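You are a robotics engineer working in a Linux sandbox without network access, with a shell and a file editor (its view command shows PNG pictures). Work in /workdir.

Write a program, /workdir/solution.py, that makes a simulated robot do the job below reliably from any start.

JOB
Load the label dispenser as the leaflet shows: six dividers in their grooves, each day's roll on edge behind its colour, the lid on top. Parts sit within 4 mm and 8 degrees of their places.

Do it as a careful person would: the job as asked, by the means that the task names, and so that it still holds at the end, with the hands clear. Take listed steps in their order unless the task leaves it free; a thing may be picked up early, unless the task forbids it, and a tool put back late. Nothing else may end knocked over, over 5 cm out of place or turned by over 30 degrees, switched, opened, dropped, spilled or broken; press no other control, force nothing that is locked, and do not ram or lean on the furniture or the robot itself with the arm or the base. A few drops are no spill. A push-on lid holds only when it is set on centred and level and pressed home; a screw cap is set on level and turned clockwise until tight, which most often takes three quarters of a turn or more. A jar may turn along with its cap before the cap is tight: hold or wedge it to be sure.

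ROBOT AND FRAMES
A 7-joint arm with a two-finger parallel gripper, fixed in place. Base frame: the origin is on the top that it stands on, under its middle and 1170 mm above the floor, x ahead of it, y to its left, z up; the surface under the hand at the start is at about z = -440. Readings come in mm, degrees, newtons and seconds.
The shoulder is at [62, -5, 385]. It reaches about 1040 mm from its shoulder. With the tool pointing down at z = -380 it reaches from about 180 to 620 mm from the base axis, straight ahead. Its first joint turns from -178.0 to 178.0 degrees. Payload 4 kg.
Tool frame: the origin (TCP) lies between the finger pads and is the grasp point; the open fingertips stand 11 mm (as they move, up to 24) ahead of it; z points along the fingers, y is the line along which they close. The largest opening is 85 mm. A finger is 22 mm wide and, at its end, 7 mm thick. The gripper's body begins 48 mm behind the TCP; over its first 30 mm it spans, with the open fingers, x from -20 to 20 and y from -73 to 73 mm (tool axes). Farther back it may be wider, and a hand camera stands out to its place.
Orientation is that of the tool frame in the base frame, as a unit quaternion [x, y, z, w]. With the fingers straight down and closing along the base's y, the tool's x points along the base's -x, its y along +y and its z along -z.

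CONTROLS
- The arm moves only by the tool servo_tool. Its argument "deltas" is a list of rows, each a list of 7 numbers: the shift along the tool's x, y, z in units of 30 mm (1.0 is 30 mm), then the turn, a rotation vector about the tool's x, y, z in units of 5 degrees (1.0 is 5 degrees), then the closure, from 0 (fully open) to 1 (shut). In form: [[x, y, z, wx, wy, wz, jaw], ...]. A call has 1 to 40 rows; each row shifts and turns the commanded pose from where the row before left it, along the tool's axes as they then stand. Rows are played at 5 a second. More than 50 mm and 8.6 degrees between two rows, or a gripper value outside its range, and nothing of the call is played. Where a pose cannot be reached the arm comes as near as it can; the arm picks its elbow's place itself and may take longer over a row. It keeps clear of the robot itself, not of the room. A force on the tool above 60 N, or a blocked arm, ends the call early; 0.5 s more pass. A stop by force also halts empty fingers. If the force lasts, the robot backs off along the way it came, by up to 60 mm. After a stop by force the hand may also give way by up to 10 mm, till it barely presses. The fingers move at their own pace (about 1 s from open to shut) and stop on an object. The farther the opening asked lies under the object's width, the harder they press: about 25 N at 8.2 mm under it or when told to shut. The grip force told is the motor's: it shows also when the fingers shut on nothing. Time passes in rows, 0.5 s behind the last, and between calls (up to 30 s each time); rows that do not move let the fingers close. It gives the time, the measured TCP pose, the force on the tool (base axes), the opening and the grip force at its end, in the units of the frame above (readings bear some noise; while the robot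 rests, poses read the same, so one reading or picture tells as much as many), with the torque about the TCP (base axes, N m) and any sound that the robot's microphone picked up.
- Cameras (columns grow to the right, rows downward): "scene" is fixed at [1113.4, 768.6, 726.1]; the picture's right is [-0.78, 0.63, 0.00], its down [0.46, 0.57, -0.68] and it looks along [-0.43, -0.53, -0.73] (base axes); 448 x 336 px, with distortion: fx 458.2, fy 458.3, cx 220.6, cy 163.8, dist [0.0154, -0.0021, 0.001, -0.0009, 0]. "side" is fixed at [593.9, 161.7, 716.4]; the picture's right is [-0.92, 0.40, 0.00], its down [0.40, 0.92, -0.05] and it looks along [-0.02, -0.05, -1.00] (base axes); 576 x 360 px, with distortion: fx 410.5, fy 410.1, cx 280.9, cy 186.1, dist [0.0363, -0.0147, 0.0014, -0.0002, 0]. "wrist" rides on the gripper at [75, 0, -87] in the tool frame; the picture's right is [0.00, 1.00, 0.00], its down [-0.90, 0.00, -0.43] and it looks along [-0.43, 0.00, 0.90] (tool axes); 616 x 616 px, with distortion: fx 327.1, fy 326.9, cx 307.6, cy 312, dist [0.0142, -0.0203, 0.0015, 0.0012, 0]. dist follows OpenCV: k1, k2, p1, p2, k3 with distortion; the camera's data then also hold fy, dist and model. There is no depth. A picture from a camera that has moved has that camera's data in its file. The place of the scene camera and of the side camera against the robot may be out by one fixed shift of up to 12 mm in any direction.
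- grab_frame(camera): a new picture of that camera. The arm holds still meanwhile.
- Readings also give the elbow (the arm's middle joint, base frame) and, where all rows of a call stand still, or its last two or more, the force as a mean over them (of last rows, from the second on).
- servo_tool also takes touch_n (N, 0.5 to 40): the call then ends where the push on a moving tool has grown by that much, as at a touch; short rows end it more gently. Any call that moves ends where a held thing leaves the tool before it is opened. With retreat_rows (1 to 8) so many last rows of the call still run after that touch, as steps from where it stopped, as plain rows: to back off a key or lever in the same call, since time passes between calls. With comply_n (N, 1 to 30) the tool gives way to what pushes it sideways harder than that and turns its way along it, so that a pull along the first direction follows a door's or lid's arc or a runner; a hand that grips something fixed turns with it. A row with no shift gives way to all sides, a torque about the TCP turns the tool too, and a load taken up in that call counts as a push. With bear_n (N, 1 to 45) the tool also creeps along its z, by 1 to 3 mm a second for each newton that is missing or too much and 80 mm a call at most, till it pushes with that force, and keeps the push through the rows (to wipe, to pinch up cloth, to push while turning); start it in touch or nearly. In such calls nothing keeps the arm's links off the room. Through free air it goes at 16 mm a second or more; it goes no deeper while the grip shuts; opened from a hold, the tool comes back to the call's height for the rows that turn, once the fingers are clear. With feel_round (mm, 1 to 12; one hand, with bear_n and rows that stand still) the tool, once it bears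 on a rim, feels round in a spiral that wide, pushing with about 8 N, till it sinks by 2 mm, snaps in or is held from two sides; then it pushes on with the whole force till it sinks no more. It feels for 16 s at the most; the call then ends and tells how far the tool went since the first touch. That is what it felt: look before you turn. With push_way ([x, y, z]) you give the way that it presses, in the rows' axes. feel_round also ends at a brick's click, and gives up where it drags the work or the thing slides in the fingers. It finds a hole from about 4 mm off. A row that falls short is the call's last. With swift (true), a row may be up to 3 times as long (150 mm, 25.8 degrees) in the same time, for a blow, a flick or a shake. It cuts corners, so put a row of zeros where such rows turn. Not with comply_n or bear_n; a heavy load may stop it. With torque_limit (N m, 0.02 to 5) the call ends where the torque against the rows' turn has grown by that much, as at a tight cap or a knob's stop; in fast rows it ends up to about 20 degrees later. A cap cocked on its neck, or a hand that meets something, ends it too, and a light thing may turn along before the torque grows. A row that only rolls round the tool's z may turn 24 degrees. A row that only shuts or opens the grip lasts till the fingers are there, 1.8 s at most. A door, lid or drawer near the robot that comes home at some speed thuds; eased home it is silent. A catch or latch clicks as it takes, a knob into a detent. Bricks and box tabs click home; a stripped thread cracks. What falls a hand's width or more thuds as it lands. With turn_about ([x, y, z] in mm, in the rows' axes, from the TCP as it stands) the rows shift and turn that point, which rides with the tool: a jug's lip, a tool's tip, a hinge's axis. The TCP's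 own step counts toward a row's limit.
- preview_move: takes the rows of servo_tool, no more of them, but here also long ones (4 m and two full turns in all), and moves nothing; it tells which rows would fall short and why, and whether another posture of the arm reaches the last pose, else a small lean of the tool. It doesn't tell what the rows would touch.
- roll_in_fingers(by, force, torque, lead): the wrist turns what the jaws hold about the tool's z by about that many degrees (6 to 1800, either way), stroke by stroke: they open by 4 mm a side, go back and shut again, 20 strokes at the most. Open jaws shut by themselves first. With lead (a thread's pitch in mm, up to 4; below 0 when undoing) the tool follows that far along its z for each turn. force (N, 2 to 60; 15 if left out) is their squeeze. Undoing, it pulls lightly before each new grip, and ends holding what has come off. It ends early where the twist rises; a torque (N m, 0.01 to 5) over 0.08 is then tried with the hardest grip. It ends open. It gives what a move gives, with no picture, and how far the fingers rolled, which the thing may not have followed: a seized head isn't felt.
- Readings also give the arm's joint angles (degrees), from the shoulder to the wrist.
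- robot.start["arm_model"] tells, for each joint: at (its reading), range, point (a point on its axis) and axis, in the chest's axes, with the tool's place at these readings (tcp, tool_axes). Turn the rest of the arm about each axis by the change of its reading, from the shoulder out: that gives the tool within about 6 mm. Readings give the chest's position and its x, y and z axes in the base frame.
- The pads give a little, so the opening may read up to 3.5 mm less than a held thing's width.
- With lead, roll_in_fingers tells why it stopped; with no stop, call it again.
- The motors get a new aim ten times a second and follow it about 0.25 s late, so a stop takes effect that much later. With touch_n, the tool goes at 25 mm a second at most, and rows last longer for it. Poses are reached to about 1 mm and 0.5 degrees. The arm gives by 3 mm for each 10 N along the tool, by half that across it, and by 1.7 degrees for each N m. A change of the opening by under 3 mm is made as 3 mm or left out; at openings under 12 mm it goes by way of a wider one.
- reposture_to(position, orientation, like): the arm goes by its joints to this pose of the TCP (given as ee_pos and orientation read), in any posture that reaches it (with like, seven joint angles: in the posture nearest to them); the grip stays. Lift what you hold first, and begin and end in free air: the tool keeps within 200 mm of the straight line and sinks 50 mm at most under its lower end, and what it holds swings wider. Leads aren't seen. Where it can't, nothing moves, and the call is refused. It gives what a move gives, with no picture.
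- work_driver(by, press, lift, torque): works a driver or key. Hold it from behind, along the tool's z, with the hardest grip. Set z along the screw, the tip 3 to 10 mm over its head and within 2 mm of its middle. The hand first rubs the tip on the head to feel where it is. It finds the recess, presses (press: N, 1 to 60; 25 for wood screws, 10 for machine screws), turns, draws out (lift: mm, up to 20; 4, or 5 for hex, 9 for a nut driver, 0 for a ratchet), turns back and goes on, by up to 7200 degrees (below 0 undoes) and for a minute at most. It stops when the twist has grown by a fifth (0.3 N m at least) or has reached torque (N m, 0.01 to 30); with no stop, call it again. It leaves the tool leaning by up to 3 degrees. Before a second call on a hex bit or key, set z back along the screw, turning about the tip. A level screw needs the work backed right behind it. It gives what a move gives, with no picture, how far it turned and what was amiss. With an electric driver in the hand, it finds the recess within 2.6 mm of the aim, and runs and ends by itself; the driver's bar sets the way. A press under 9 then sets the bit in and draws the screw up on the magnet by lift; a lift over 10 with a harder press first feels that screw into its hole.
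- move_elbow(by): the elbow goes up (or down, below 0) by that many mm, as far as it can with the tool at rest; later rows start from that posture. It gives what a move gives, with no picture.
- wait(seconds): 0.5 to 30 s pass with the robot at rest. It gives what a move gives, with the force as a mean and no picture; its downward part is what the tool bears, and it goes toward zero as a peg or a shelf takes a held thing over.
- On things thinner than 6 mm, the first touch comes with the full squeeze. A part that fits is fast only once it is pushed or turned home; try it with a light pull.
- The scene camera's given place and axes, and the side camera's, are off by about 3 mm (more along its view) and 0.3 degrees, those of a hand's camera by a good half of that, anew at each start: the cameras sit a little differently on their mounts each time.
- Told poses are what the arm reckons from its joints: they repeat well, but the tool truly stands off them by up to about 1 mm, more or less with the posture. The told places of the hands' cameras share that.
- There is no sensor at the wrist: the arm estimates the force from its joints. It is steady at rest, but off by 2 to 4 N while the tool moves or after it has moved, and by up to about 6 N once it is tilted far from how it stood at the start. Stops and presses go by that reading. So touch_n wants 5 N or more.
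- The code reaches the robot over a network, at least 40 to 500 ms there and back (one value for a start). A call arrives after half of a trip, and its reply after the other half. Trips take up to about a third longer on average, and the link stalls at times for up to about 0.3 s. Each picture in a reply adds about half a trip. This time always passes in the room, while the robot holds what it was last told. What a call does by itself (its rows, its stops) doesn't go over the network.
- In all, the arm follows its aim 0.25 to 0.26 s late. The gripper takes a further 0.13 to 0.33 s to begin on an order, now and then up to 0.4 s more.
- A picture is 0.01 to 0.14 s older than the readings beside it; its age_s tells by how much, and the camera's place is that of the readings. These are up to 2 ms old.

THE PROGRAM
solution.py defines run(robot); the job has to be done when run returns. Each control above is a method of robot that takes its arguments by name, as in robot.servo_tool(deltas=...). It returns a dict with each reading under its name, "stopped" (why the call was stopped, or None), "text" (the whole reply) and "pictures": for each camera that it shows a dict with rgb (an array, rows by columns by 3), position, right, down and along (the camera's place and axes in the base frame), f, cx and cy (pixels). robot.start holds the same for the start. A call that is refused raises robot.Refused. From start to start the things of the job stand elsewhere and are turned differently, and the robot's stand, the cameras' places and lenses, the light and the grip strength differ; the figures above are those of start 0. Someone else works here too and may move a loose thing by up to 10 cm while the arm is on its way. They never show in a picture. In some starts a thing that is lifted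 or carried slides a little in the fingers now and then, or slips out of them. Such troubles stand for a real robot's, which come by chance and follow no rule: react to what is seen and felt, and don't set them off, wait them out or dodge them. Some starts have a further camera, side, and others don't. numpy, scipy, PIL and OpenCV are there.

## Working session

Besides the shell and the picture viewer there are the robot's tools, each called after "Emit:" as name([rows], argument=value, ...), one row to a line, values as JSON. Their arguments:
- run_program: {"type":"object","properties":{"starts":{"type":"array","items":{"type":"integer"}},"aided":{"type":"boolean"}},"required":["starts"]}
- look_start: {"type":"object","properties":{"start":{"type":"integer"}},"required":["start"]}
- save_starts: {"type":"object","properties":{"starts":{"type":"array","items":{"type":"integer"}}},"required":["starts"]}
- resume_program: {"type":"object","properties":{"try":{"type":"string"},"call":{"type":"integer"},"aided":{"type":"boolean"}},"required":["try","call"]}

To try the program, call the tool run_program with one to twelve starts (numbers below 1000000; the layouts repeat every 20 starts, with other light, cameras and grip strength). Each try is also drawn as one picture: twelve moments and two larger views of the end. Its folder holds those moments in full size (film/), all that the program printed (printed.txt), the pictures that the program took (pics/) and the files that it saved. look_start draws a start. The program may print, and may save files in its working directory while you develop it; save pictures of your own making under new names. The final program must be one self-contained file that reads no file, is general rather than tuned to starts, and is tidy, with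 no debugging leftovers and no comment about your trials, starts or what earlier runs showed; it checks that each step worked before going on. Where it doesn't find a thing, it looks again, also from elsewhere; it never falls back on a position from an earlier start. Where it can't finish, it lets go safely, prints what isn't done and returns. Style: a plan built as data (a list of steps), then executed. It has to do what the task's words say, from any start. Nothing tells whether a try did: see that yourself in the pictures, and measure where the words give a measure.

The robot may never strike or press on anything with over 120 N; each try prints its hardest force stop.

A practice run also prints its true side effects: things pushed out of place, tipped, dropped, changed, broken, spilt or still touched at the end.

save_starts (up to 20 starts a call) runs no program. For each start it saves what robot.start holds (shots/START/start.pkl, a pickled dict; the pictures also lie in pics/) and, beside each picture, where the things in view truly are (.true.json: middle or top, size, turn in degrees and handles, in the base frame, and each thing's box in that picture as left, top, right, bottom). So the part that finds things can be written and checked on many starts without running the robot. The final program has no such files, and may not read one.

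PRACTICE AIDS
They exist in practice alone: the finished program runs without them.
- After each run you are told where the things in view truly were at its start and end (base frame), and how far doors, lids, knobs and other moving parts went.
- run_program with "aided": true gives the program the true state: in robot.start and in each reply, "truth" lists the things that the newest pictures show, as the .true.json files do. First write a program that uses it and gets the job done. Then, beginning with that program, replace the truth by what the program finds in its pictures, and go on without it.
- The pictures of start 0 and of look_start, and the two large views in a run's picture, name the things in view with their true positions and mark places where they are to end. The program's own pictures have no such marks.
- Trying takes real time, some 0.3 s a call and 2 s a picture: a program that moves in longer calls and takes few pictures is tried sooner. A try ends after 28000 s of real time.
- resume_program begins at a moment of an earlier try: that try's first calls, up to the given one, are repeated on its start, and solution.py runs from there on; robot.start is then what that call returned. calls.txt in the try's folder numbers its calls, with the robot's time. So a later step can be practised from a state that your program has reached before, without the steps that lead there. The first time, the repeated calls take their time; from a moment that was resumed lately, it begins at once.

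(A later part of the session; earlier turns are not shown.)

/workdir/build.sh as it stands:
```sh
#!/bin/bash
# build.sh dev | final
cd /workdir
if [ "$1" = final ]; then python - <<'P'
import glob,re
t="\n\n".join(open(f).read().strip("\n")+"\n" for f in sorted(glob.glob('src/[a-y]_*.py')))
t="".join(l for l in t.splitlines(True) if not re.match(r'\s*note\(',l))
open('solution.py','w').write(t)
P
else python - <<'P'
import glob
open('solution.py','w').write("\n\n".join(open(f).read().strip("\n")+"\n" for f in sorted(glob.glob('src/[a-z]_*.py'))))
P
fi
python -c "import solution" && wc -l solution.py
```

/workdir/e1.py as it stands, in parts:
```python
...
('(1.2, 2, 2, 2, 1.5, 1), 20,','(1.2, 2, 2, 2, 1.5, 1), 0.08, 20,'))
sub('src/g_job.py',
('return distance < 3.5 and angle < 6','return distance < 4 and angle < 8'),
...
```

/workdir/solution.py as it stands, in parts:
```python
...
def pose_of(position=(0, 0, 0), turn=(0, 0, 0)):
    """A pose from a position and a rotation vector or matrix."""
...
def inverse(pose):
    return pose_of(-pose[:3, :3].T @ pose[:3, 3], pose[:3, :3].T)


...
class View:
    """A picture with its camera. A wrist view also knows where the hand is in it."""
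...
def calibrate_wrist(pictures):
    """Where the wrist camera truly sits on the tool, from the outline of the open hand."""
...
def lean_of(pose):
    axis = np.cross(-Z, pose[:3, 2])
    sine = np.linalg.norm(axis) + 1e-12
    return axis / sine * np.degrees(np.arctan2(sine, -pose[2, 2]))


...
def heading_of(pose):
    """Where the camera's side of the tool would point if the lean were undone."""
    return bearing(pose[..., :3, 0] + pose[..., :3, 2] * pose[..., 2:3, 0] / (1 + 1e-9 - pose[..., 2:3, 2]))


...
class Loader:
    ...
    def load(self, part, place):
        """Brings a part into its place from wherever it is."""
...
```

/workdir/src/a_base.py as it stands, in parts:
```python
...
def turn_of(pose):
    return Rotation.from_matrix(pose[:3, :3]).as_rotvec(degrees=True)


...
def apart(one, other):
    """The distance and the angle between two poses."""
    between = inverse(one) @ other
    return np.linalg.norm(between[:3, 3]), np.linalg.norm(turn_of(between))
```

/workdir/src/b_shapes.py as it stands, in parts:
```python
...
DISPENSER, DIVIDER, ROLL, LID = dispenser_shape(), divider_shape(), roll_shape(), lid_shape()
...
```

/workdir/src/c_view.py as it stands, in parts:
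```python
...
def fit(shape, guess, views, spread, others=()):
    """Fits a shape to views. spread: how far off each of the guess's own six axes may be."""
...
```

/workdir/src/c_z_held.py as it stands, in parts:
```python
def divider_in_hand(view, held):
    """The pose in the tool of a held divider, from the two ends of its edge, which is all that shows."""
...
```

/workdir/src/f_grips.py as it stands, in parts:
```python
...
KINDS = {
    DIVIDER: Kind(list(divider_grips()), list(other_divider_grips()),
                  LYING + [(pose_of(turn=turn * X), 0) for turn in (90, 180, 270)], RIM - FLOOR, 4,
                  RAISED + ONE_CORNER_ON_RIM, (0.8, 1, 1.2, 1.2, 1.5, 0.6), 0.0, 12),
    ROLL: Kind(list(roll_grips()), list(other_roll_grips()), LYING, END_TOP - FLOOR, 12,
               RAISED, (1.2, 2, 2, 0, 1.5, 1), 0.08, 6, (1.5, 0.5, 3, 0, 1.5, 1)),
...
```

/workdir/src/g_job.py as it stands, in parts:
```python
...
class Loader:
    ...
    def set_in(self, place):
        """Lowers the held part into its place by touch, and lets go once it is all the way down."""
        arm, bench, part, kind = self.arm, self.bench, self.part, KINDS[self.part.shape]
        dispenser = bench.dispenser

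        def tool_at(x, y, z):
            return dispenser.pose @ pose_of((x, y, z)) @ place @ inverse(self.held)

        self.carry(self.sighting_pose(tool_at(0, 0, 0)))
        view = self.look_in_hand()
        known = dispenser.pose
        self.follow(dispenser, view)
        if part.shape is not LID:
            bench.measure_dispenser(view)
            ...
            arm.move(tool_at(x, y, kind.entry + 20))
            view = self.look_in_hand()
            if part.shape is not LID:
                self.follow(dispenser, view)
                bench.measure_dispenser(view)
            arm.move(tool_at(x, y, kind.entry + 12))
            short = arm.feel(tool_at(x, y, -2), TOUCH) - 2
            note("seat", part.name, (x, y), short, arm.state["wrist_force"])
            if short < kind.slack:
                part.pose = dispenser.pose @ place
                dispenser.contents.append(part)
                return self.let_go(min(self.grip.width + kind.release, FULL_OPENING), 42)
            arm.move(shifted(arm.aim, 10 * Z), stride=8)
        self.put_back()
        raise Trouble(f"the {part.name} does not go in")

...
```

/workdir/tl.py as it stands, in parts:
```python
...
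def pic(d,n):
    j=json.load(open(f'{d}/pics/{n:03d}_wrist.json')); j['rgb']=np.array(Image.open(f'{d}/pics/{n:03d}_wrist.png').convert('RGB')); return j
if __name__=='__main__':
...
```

View /workdir/v165.png

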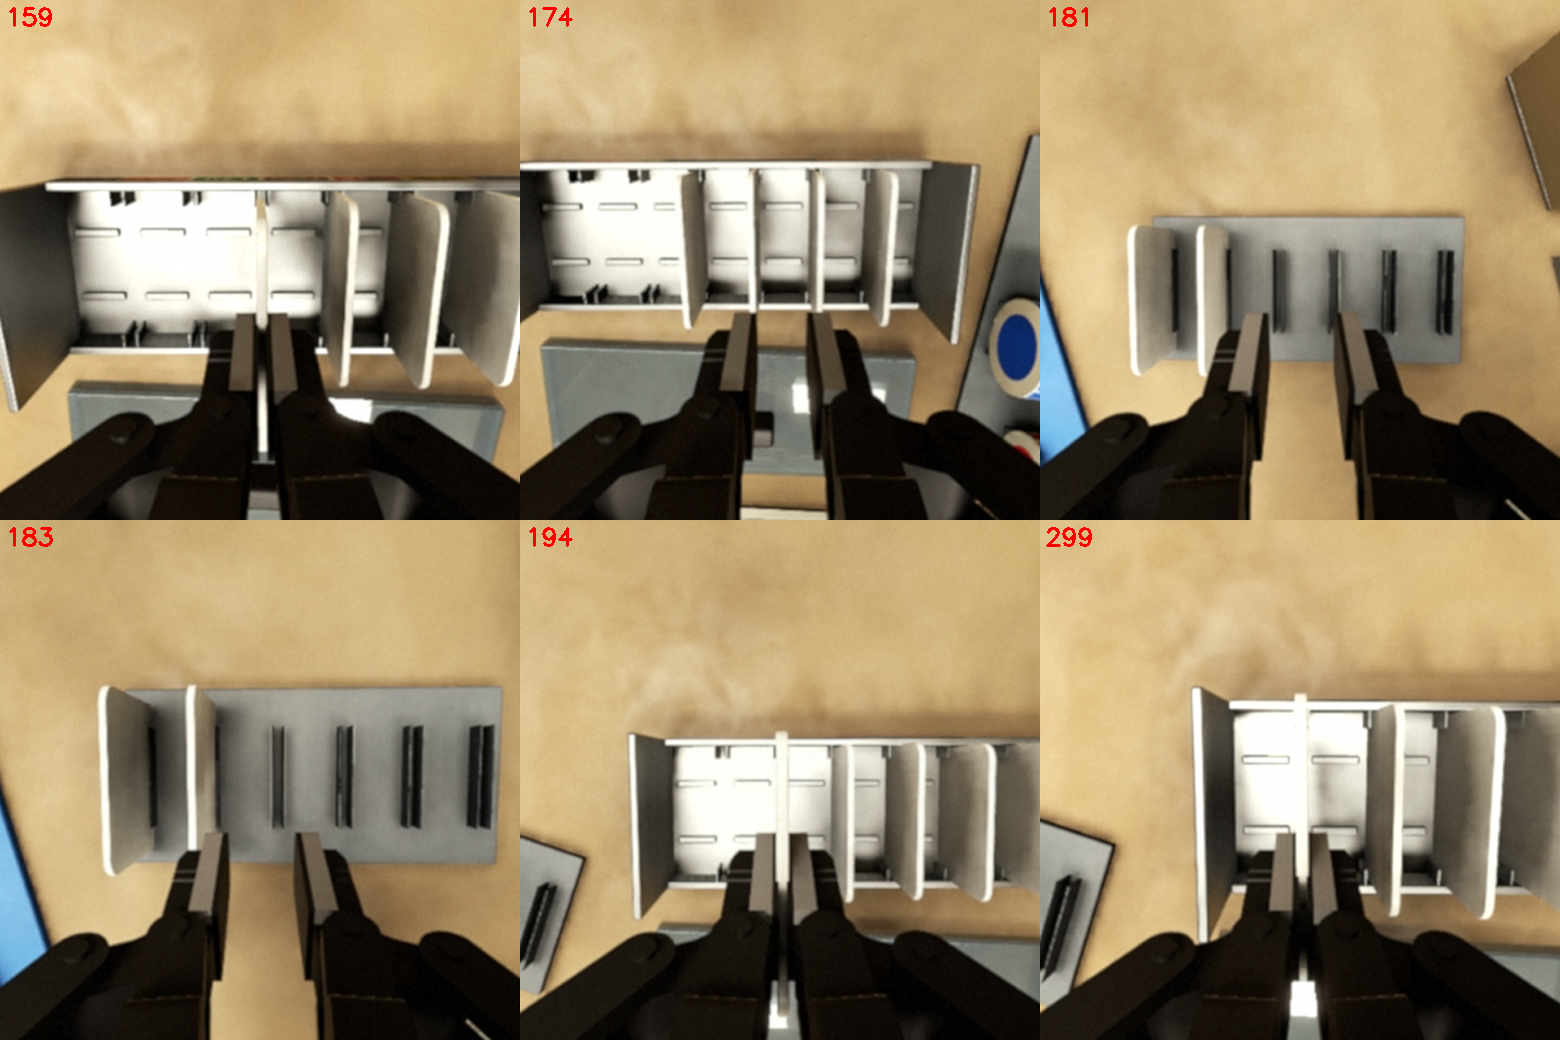

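```bash
cd /workdir && cat > r165.py <<'P'
import json,cv2,numpy as np
from solution import *
d='runs/037_start165/pics/'
def pic(n):
    j=json.load(open(d+f'{n:03d}_wrist.json')); j['rgb']=cv2.imread(d+f'{n:03d}_wrist.png')[...,::-1]; return j
mount=calibrate_wrist([pic(0)])
disp=pose_of((597,57,-440),94*Z)
np.set_printoptions(precision=1,suppress=True)
for n in (194,197,226,229,235,240,245,251,256,261,267,272,278,283,288,293,299,304,309,315,320,325,330,336,341,346,410,414):
    v=View(pic(n),mount,3)
    t=inverse(disp)@v.tool
    print(n,t[:3,3],lean_of(t),heading_of(t).round(1))
ims=[]
for n in (197,226,229,235,346,414):
    im=cv2.imread(d+f'{n:03d}_wrist.png')
    im=(255*(im/255.)**0.6).astype(np.uint8)
    im=cv2.resize(im[200:520,268:348],None,fx=3.2,fy=3.2,interpolation=cv2.INTER_CUBIC); cv2.putText(im,str(n),(5,25),0,0.8,(0,0,255),2); ims.append(im)
cv2.imwrite('v165.png',np.hstack(ims))
P
python r165.py
```

```text
194 [ 47.   10.1 148.4] [-21.1   0.4   0. ] -89.8
197 [46.8  9.9 96.7] [-20.8  -0.    0. ] -89.9
226 [ 79.1  18.  149.9] [-18.2   0.3   0. ] -89.7
229 [79.  17.6 97.4] [-17.9  -0.1   0. ] -89.7
235 [78.8 19.  97.1] [-18.6   0.    0. ] -89.8
240 [79.1 16.1 97.8] [-17.7  -0.1   0. ] -89.7
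245 [79.8 19.3 98.4] [-17.9  -0.2   0. ] -89.7
251 [78.9 14.6 97.6] [-17.9  -0.3   0. ] -89.7
256 [79.8 17.1 97.5] [-18.2   0.1   0. ] -89.7
261 [78.1 16.7 97.5] [-17.7  -0.5   0. ] -89.9
267 [79.8 19.4 97.7] [-18.   -0.1   0. ] -89.8
272 [80.4 16.2 97.5] [-18.   -0.1   0. ] -89.8
278 [79.1 18.6 97.7] [-18.    0.1   0. ] -89.9
283 [78.4 16.5 97.8] [-18.1   0.1   0. ] -89.9
288 [79.4 19.8 97.9] [-18.   -0.1   0. ] -89.5
293 [79.6 16.1 98.1] [-18.   -0.1   0. ] -89.5
299 [79.  19.1 97.7] [-18.2  -0.2   0. ] -89.5
304 [79.2 14.7 97.8] [-18.1  -0.    0. ] -90.0
309 [79.1 20.5 98.4] [-18.    0.1   0. ] -89.5
315 [79.7 13.9 97.4] [-18.   -0.6   0. ] -89.6
320 [81.1 20.8 98.1] [-18.1  -0.1   0. ] -89.7
325 [81. 14. 98.] [-17.9  -0.3   0. ] -89.8
330 [78.7 20.8 97. ] [-18.1   0.3   0. ] -90.2
336 [77.8 13.9 97.5] [-17.9  -0.2   0. ] -89.8
341 [81.3 16.1 99. ] [-18.    0.2   0. ] -90.3
346 [77.9 15.6 98.4] [-18.    0.1   0. ] -89.8
410 [ 81.6   5.7 159.4] [-15.    0.1   0. ] -89.9
414 [ 79.5   5.5 109.9] [-15.    0.1   0. ] -89.9
```

View /workdir/v165.png

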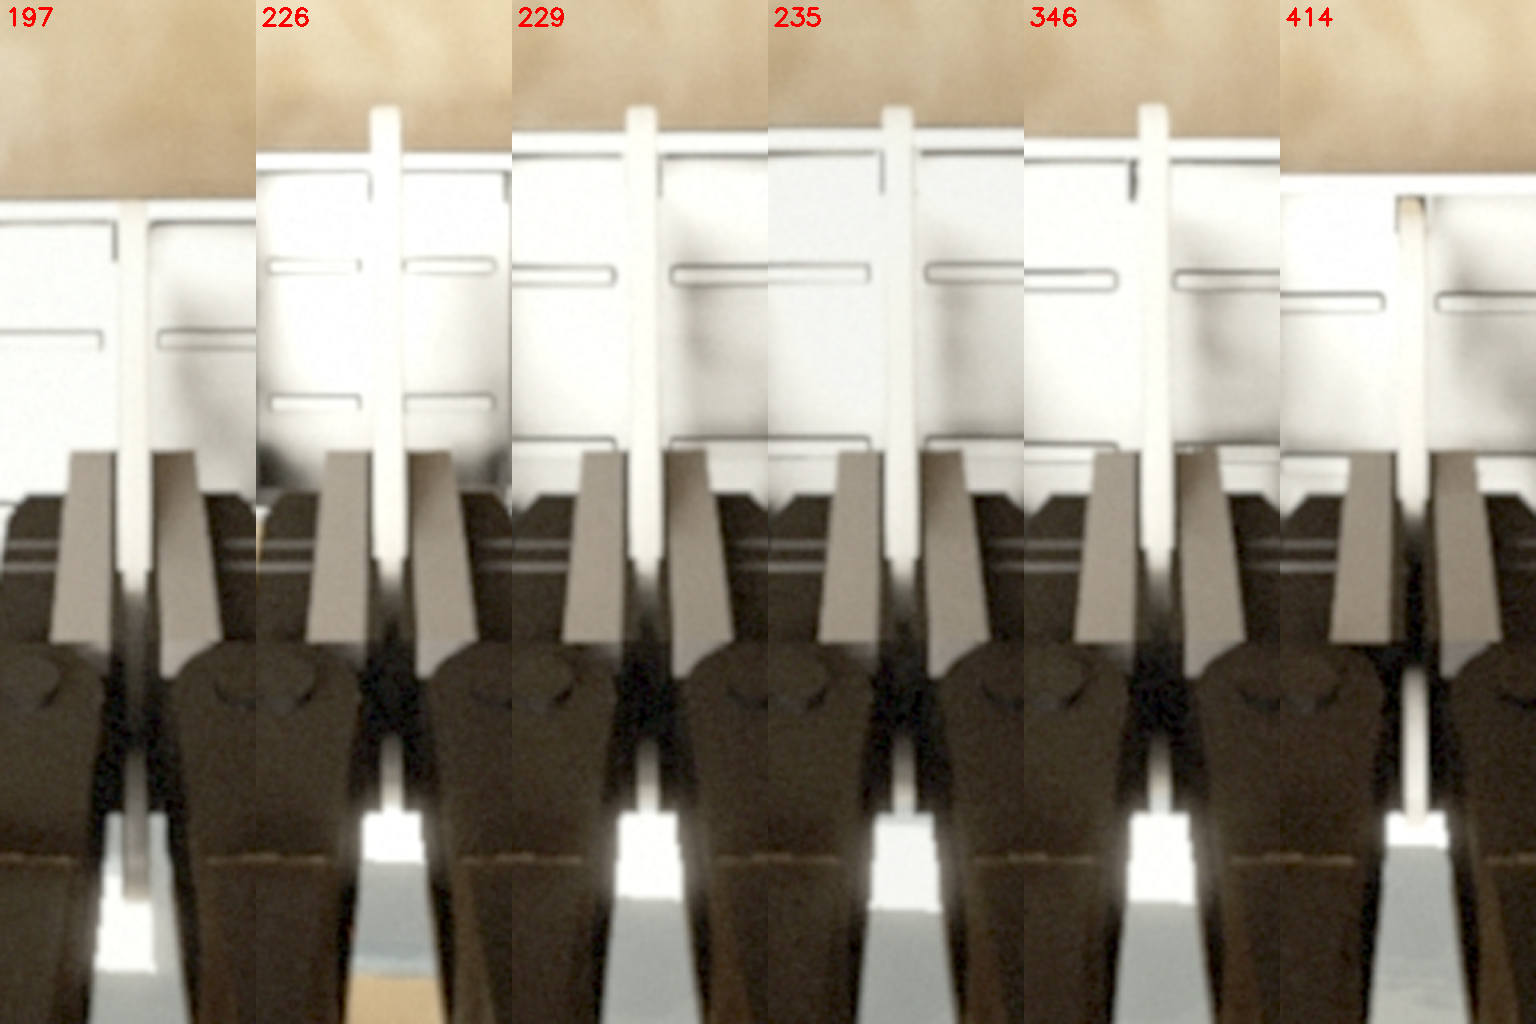

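```bash
cd /workdir && cat >> r165.py <<'P'
place=pose_of((80,0,35))
for n,g0 in ((197,None),(229,None),(346,None),(414,None)):
    v=View(pic(n),mount,3)
    pl=pose_of((48 if n==197 else 80,0,35+17.6+20))
    rel=inverse(disp@pl)@v.tool
    gs=sorted(KINDS[DIVIDER].grips,key=lambda g:np.hypot(*apart(g.hold,rel)))[:1]
    g=gs[0]; taken=inverse(g.hold)
    m=divider_in_hand(v,taken); dlt=inverse(taken)@m
    print(n,'rel',rel[:3,3],'grip',g.hold[:3,3],lean_of(g.hold),'measured',dlt[:3,3],turn_of(dlt))
    p=inverse(disp)@v.tool@taken; print('    nominal divider in dispenser',p[:3,3],turn_of(p))
    f=fit(DISPENSER,disp,[v],(2,2,1,.05,.05,1)); q=inverse(disp)@f.pose; print('    disp fit',q[:3,3],turn_of(q),round(f.merit,2))
    p=inverse(f.pose)@v.tool@taken; print('    nominal divider in fitted dispenser',p[:3,3],turn_of(p))
for n in (213,215):
    v=View(pic(n),mount,20); print(n,v.tool[:3,3],lean_of(v.tool),heading_of(v.tool))
P
python r165.py | tail -20
```

```text
410 [ 81.6   5.7 159.4] [-15.    0.1   0. ] -89.9
414 [ 79.5   5.5 109.9] [-15.    0.1   0. ] -89.9
197 rel [-1.2  9.9 24.1] grip [ 0.   8.6 25.5] [-21.   0.   0.] measured [0. 0. 0.] [0. 0. 0.]
    nominal divider in dispenser [46.8  1.3 71.2] [ 0.2 -0.   0.1]
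    disp fit [-1.1  0.  -1.5] [-0.  -0.   0.4] 0.58
    nominal divider in fitted dispenser [47.9  1.  72.7] [ 0.2  0.  -0.3]
229 rel [-1.  17.6 24.8] grip [ 0.  16.4 25.9] [-18.   0.   0.] measured [0. 0. 0.] [0. 0. 0.]
    nominal divider in dispenser [79.1  1.2 71.5] [ 0.1 -0.   0.3]
    disp fit [-1.   0.2 -0.5] [-0.  -0.   0.3] 0.51
    nominal divider in fitted dispenser [80.2  0.6 72. ] [ 0.1 -0.   0. ]
346 rel [-2.1 15.6 25.8] grip [ 0.  16.4 25.9] [-18.   0.   0.] measured [0. 0. 0.] [0. 0. 0.]
    nominal divider in dispenser [77.9 -0.8 72.5] [0.  0.1 0.2]
    disp fit [-0.8 -0.6 -0.1] [-0.  -0.   0.1] 0.49
    nominal divider in fitted dispenser [78.7 -0.3 72.5] [0.  0.1 0.1]
414 rel [-0.5  5.5 37.3] grip [ 0.   6.2 34.3] [-15.   0.   0.] measured [ 0.  -1.1 -0.5] [-0.3  0.  -0. ]
    nominal divider in dispenser [79.4 -0.7 75.6] [-0.   0.1  0. ]
    disp fit [-0.6 -0.2 -1. ] [-0.   0.  -0.2] 0.46
    nominal divider in fitted dispenser [80.  -0.3 76.6] [-0.   0.1  0.2]
213 [ 530.   352.5 -282.7] [  2.7 -19.3   0. ] -16.656063822914177
215 [ 518.5  376.1 -326.9] [  2.7 -19.3   0. ] -16.654414670243483
```

```bash
cd /workdir && cat > solution.py <<'P'
import numpy as np
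from scipy.spatial.transform import Rotation
def run(robot):
    s=robot.start
    def show(tag,s): print(tag,s['ee_pos'],'F',s['wrist_force'],'M',s['moment'],'w',s['gripper_width'],s['joint angles'],s.get('stopped'))
    show('start',s)
    R=Rotation.from_quat(s['orientation']).as_matrix()
    def row(d): return [*map(float,R.T@np.array(d)/30),0,0,0,1.0]
    z0=s['ee_pos'][2]
    s=robot.servo_tool(deltas=[row((0,0,-3.95))]*8,touch_n=7); show('feel',s); print(s['text'])
    robot.grab_frame(camera='wrist'); robot.grab_frame(camera='scene')
    for k in range(12):
        if s['ee_pos'][2]<z0-29 or np.linalg.norm(s['wrist_force'])>16: break
        s=robot.servo_tool(deltas=[row((0,0,-2)),row((0,0,0)),row((0,0,0))]); show('step',s)
    robot.grab_frame(camera='wrist')
P
```

```text
(no output)
```

Emit:
resume_program(try="runs/037_start165", call=188, aided=false)

```text
start 165: the program ran to its end; ended at 416 s after 9 calls; force stops 0; side effects: dl divider5 is still touched; picture: runs/038_start165/film.png
truly, at the start (base frame, mm): label dispenser middle [597.0, 56.0, -405.0], turned 94.0 degrees; divider middle [517.0, 240.0, -404.0], turned 74.0 degrees; divider middle [525.0, 271.0, -404.0], turned 74.0 degrees; divider middle [534.0, 303.0, -404.0], turned 74.0 degrees; divider middle [543.0, 335.0, -404.0], turned 74.0 degrees; divider middle [552.0, 367.0, -404.0], turned 74.0 degrees; divider middle [561.0, 399.0, -404.0], turned 74.0 degrees; monday label roll middle [547.0, -125.0, -406.0], turned -3.0 degrees; tuesday label roll middle [541.0, -236.0, -406.0], turned -3.0 degrees; wednesday label roll middle [458.0, -148.0, -406.0], turned -3.0 degrees; thursday label roll middle [631.0, -213.0, -406.0], turned -3.0 degrees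; friday label roll middle [544.0, -180.0, -406.0], turned -3.0 degrees; saturday label roll middle [455.0, -204.0, -406.0], turned -3.0 degrees; sunday label roll middle [634.0, -157.0, -406.0], turned -3.0 degrees; dispenser lid middle [477.0, 52.0, -422.0], turned 91.0 degrees; syrup pump middle [5.0, 410.0, 15.0], slid to -0.0 (shut 0.0, open 35.0)
truly, at the end (base frame, mm): label dispenser middle [598.0, 56.0, -405.0], turned 94.0 degrees; divider middle [604.0, -24.0, -405.0], turned 94.0 degrees; divider middle [601.0, 8.0, -405.0], turned 94.0 degrees; divider middle [600.0, 40.0, -405.0], turned 94.0 degrees; divider middle [597.0, 72.0, -405.0], turned 94.0 degrees; divider middle [596.0, 104.0, -405.0], turned 94.0 degrees; divider middle [594.0, 136.0, -405.0], turned 94.0 degrees; monday label roll middle [547.0, -125.0, -406.0], turned -3.0 degrees; tuesday label roll middle [541.0, -236.0, -406.0], turned -3.0 degrees; wednesday label roll middle [458.0, -148.0, -406.0], turned -3.0 degrees; thursday label roll middle [631.0, -213.0, -406.0], turned -3.0 degrees; friday label roll middle [544.0, -180.0, -406.0], turned -3.0 degrees; saturday label roll middle [455.0, -204.0, -406.0], turned -3.0 degrees; sunday label roll middle [634.0, -157.0, -406.0], turned -3.0 degrees; dispenser lid middle [477.0, 52.0, -422.0], turned 91.0 degrees; divider holder middle [542.0, 328.0, -431.0], turned 75.0 degrees
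truly, parts that move: syrup pump slides from 0 (shut) to 35 (open) mm: -0 at the start, -0 to -0 on the way, -0 at the end
start [574.2, 135.0, -350.6] F [0.7, 0.3, -0.4] M [-0.14, 0.16, 0.01] w 3.2 [35.1, 111.3, 28.2, 66.1, -134.2, 19.1, 89.2] None
feel [575.4, 134.8, -375.5] F [0.8, -0.4, 1.0] M [-0.01, -0.04, -0.04] w 3.2 [34.1, 114.8, 27.8, 60.5, -133.2, 16.7, 87.5] stopped in row 8: the force on the tool changed by as much as was asked; the commanded pose now lies on the row's line, as far along as the tool got
time_s: 407.0
ee_pos: [575.4, 134.8, -375.5]
orientation: [0.987, 0.035, 0.158, -0.005]
wrist_force: [0.8, -0.4, 1.0]
moment: [-0.01, -0.04, -0.04]
gripper_width: 3.2
finger_force: 34.6
joint angles: [34.1, 114.8, 27.8, 60.5, -133.2, 16.7, 87.5]
elbow: [379.1, 207.7, 206.0]
joints allow a turn about the tool's z of: [330.0, -120.0]
chest position: [0.0, 0.0, 385.0]
chest axes: [[1.0, 0.0, 0.0], [0.0, 1.0, 0.0], [0.0, 0.0, 1.0]]
stopped in row 8: the force on the tool changed by as much as was asked; the commanded pose now lies on the row's line, as far along as the tool got
step [575.4, 134.7, -375.8] F [-1.1, 0.1, 4.1] M [-0.04, -0.11, -0.07] w 3.2 [34.4, 115.0, 28.3, 60.5, -133.9, 17.1, 87.7] None
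step [575.3, 135.0, -376.2] F [-3.3, -1.1, 9.3] M [0.07, -0.19, -0.05] w 3.2 [35.0, 115.3, 28.9, 60.7, -135.1, 17.4, 87.8] None
step [575.5, 134.9, -376.5] F [-5.7, -0.9, 12.6] M [0.09, -0.21, -0.03] w 3.2 [35.1, 115.4, 29.2, 60.7, -135.5, 17.6, 87.9] None
step [575.2, 135.1, -377.9] F [-7.2, -1.3, 14.0] M [0.05, -0.31, -0.06] w 3.2 [35.3, 115.7, 29.2, 60.4, -135.7, 17.4, 87.8] None
step [576.4, 135.1, -379.9] F [-6.9, -1.9, 15.4] M [0.06, -0.28, -0.03] w 2.9 [34.8, 115.9, 28.9, 59.7, -135.0, 16.9, 87.5] None
```

```bash
cd /workdir && cp solution.py probe165.py && cp old/final_2.py solution.py
```

```text
(no output)
```

```bash
cd /workdir && grep -n "def set_in" -A42 src/g_job.py | cut -c1-150 && python - <<'P'
p='src/g_job.py'; s=open(p).read()
def sub(a,b):
    global s
    assert s.count(a)==1,(a,s.count(a)); s=s.replace(a,b)
sub('''        """Lowers the held part into its place by touch, and lets go once it is all the way down."""
''','''        """Lowers the held part into its place by touch, and lets go once it is all the way down.

        It may sit lower in the fingers than it seems to: the same deep stop from three aims is the floor, too.
        """
''')
sub('''        dispenser = bench.dispenser

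        def tool_at''','''        dispenser, stops = bench.dispenser, []

        def tool_at''')
sub('''            if short < kind.slack:
''','''            stops.append(short)
            if short < kind.slack or (short < 0.4 * kind.entry and np.isclose(stops, short, atol=1.5).sum() >= 3):
''')
open(p,'w').write(s)
P
./build.sh final && diff old/final_2.py solution.py; awk 'length>120' solution.py
```

```text
123:    def set_in(self, place):
124-        """Lowers the held part into its place by touch, and lets go once it is all the way down."""
125-        arm, bench, part, kind = self.arm, self.bench, self.part, KINDS[self.part.shape]
126-        dispenser = bench.dispenser
127-
128-        def tool_at(x, y, z):
129-            return dispenser.pose @ pose_of((x, y, z)) @ place @ inverse(self.held)
130-
131-        self.carry(self.sighting_pose(tool_at(0, 0, 0)))
132-        view = self.look_in_hand()
133-        known = dispenser.pose
134-        self.follow(dispenser, view)
135-        if part.shape is not LID:
136-            bench.measure_dispenser(view)
137-        elif apart(known, dispenser.pose)[0] < 4:
138-            dispenser.move_to(known)
139-        self.carry(bench.above(tool_at(0, 0, 0), self.carry_height(tool_at(0, 0, 0))))
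140-        for x, y in NUDGES:
141-            arm.move(tool_at(x, y, kind.entry + 20))
142-            view = self.look_in_hand()
143-            if part.shape is not LID:
144-                self.follow(dispenser, view)
145-                bench.measure_dispenser(view)
146-            arm.move(tool_at(x, y, kind.entry + 12))
147-            short = arm.feel(tool_at(x, y, -2), TOUCH) - 2
148-            note("seat", part.name, (x, y), short, arm.state["wrist_force"])
149-            if short < kind.slack:
150-                part.pose = dispenser.pose @ place
151-                dispenser.contents.append(part)
152-                return self.let_go(min(self.grip.width + kind.release, FULL_OPENING), 42)
153-            arm.move(shifted(arm.aim, 10 * Z), stride=8)
154-        self.put_back()
155-        raise Trouble(f"the {part.name} does not go in")
156-
157-    def let_go(self, opening, retreat):
158-        self.arm.grip(opening)
159-        self.part = None
160-        self.arm.move(self.arm.aim @ pose_of(-retreat * Z), stride=12)
161-
162-    def set_down(self, tool):
163-        """Lowers the held part by touch to where the tool is at about this pose, and lets go."""
164-        self.arm.move(shifted(tool, 14 * Z), stride=12)
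165-        self.arm.feel(shifted(tool, -4 * Z), 5, 2)
2088 solution.py
1879c1879,1882
<         """Lowers the held part into its place by touch, and lets go once it is all the way down."""
---
>         """Lowers the held part into its place by touch, and lets go once it is all the way down.
> 
>         It may sit lower in the fingers than it seems to: the same deep stop from three aims is the floor, too.
>         """
1881c1884
<         dispenser = bench.dispenser
---
>         dispenser, stops = bench.dispenser, []
1903c1906,1907
<             if short < kind.slack:
---
>             stops.append(short)
>             if short < kind.slack or (short < 0.4 * kind.entry and np.isclose(stops, short, atol=1.5).sum() >= 3):
```

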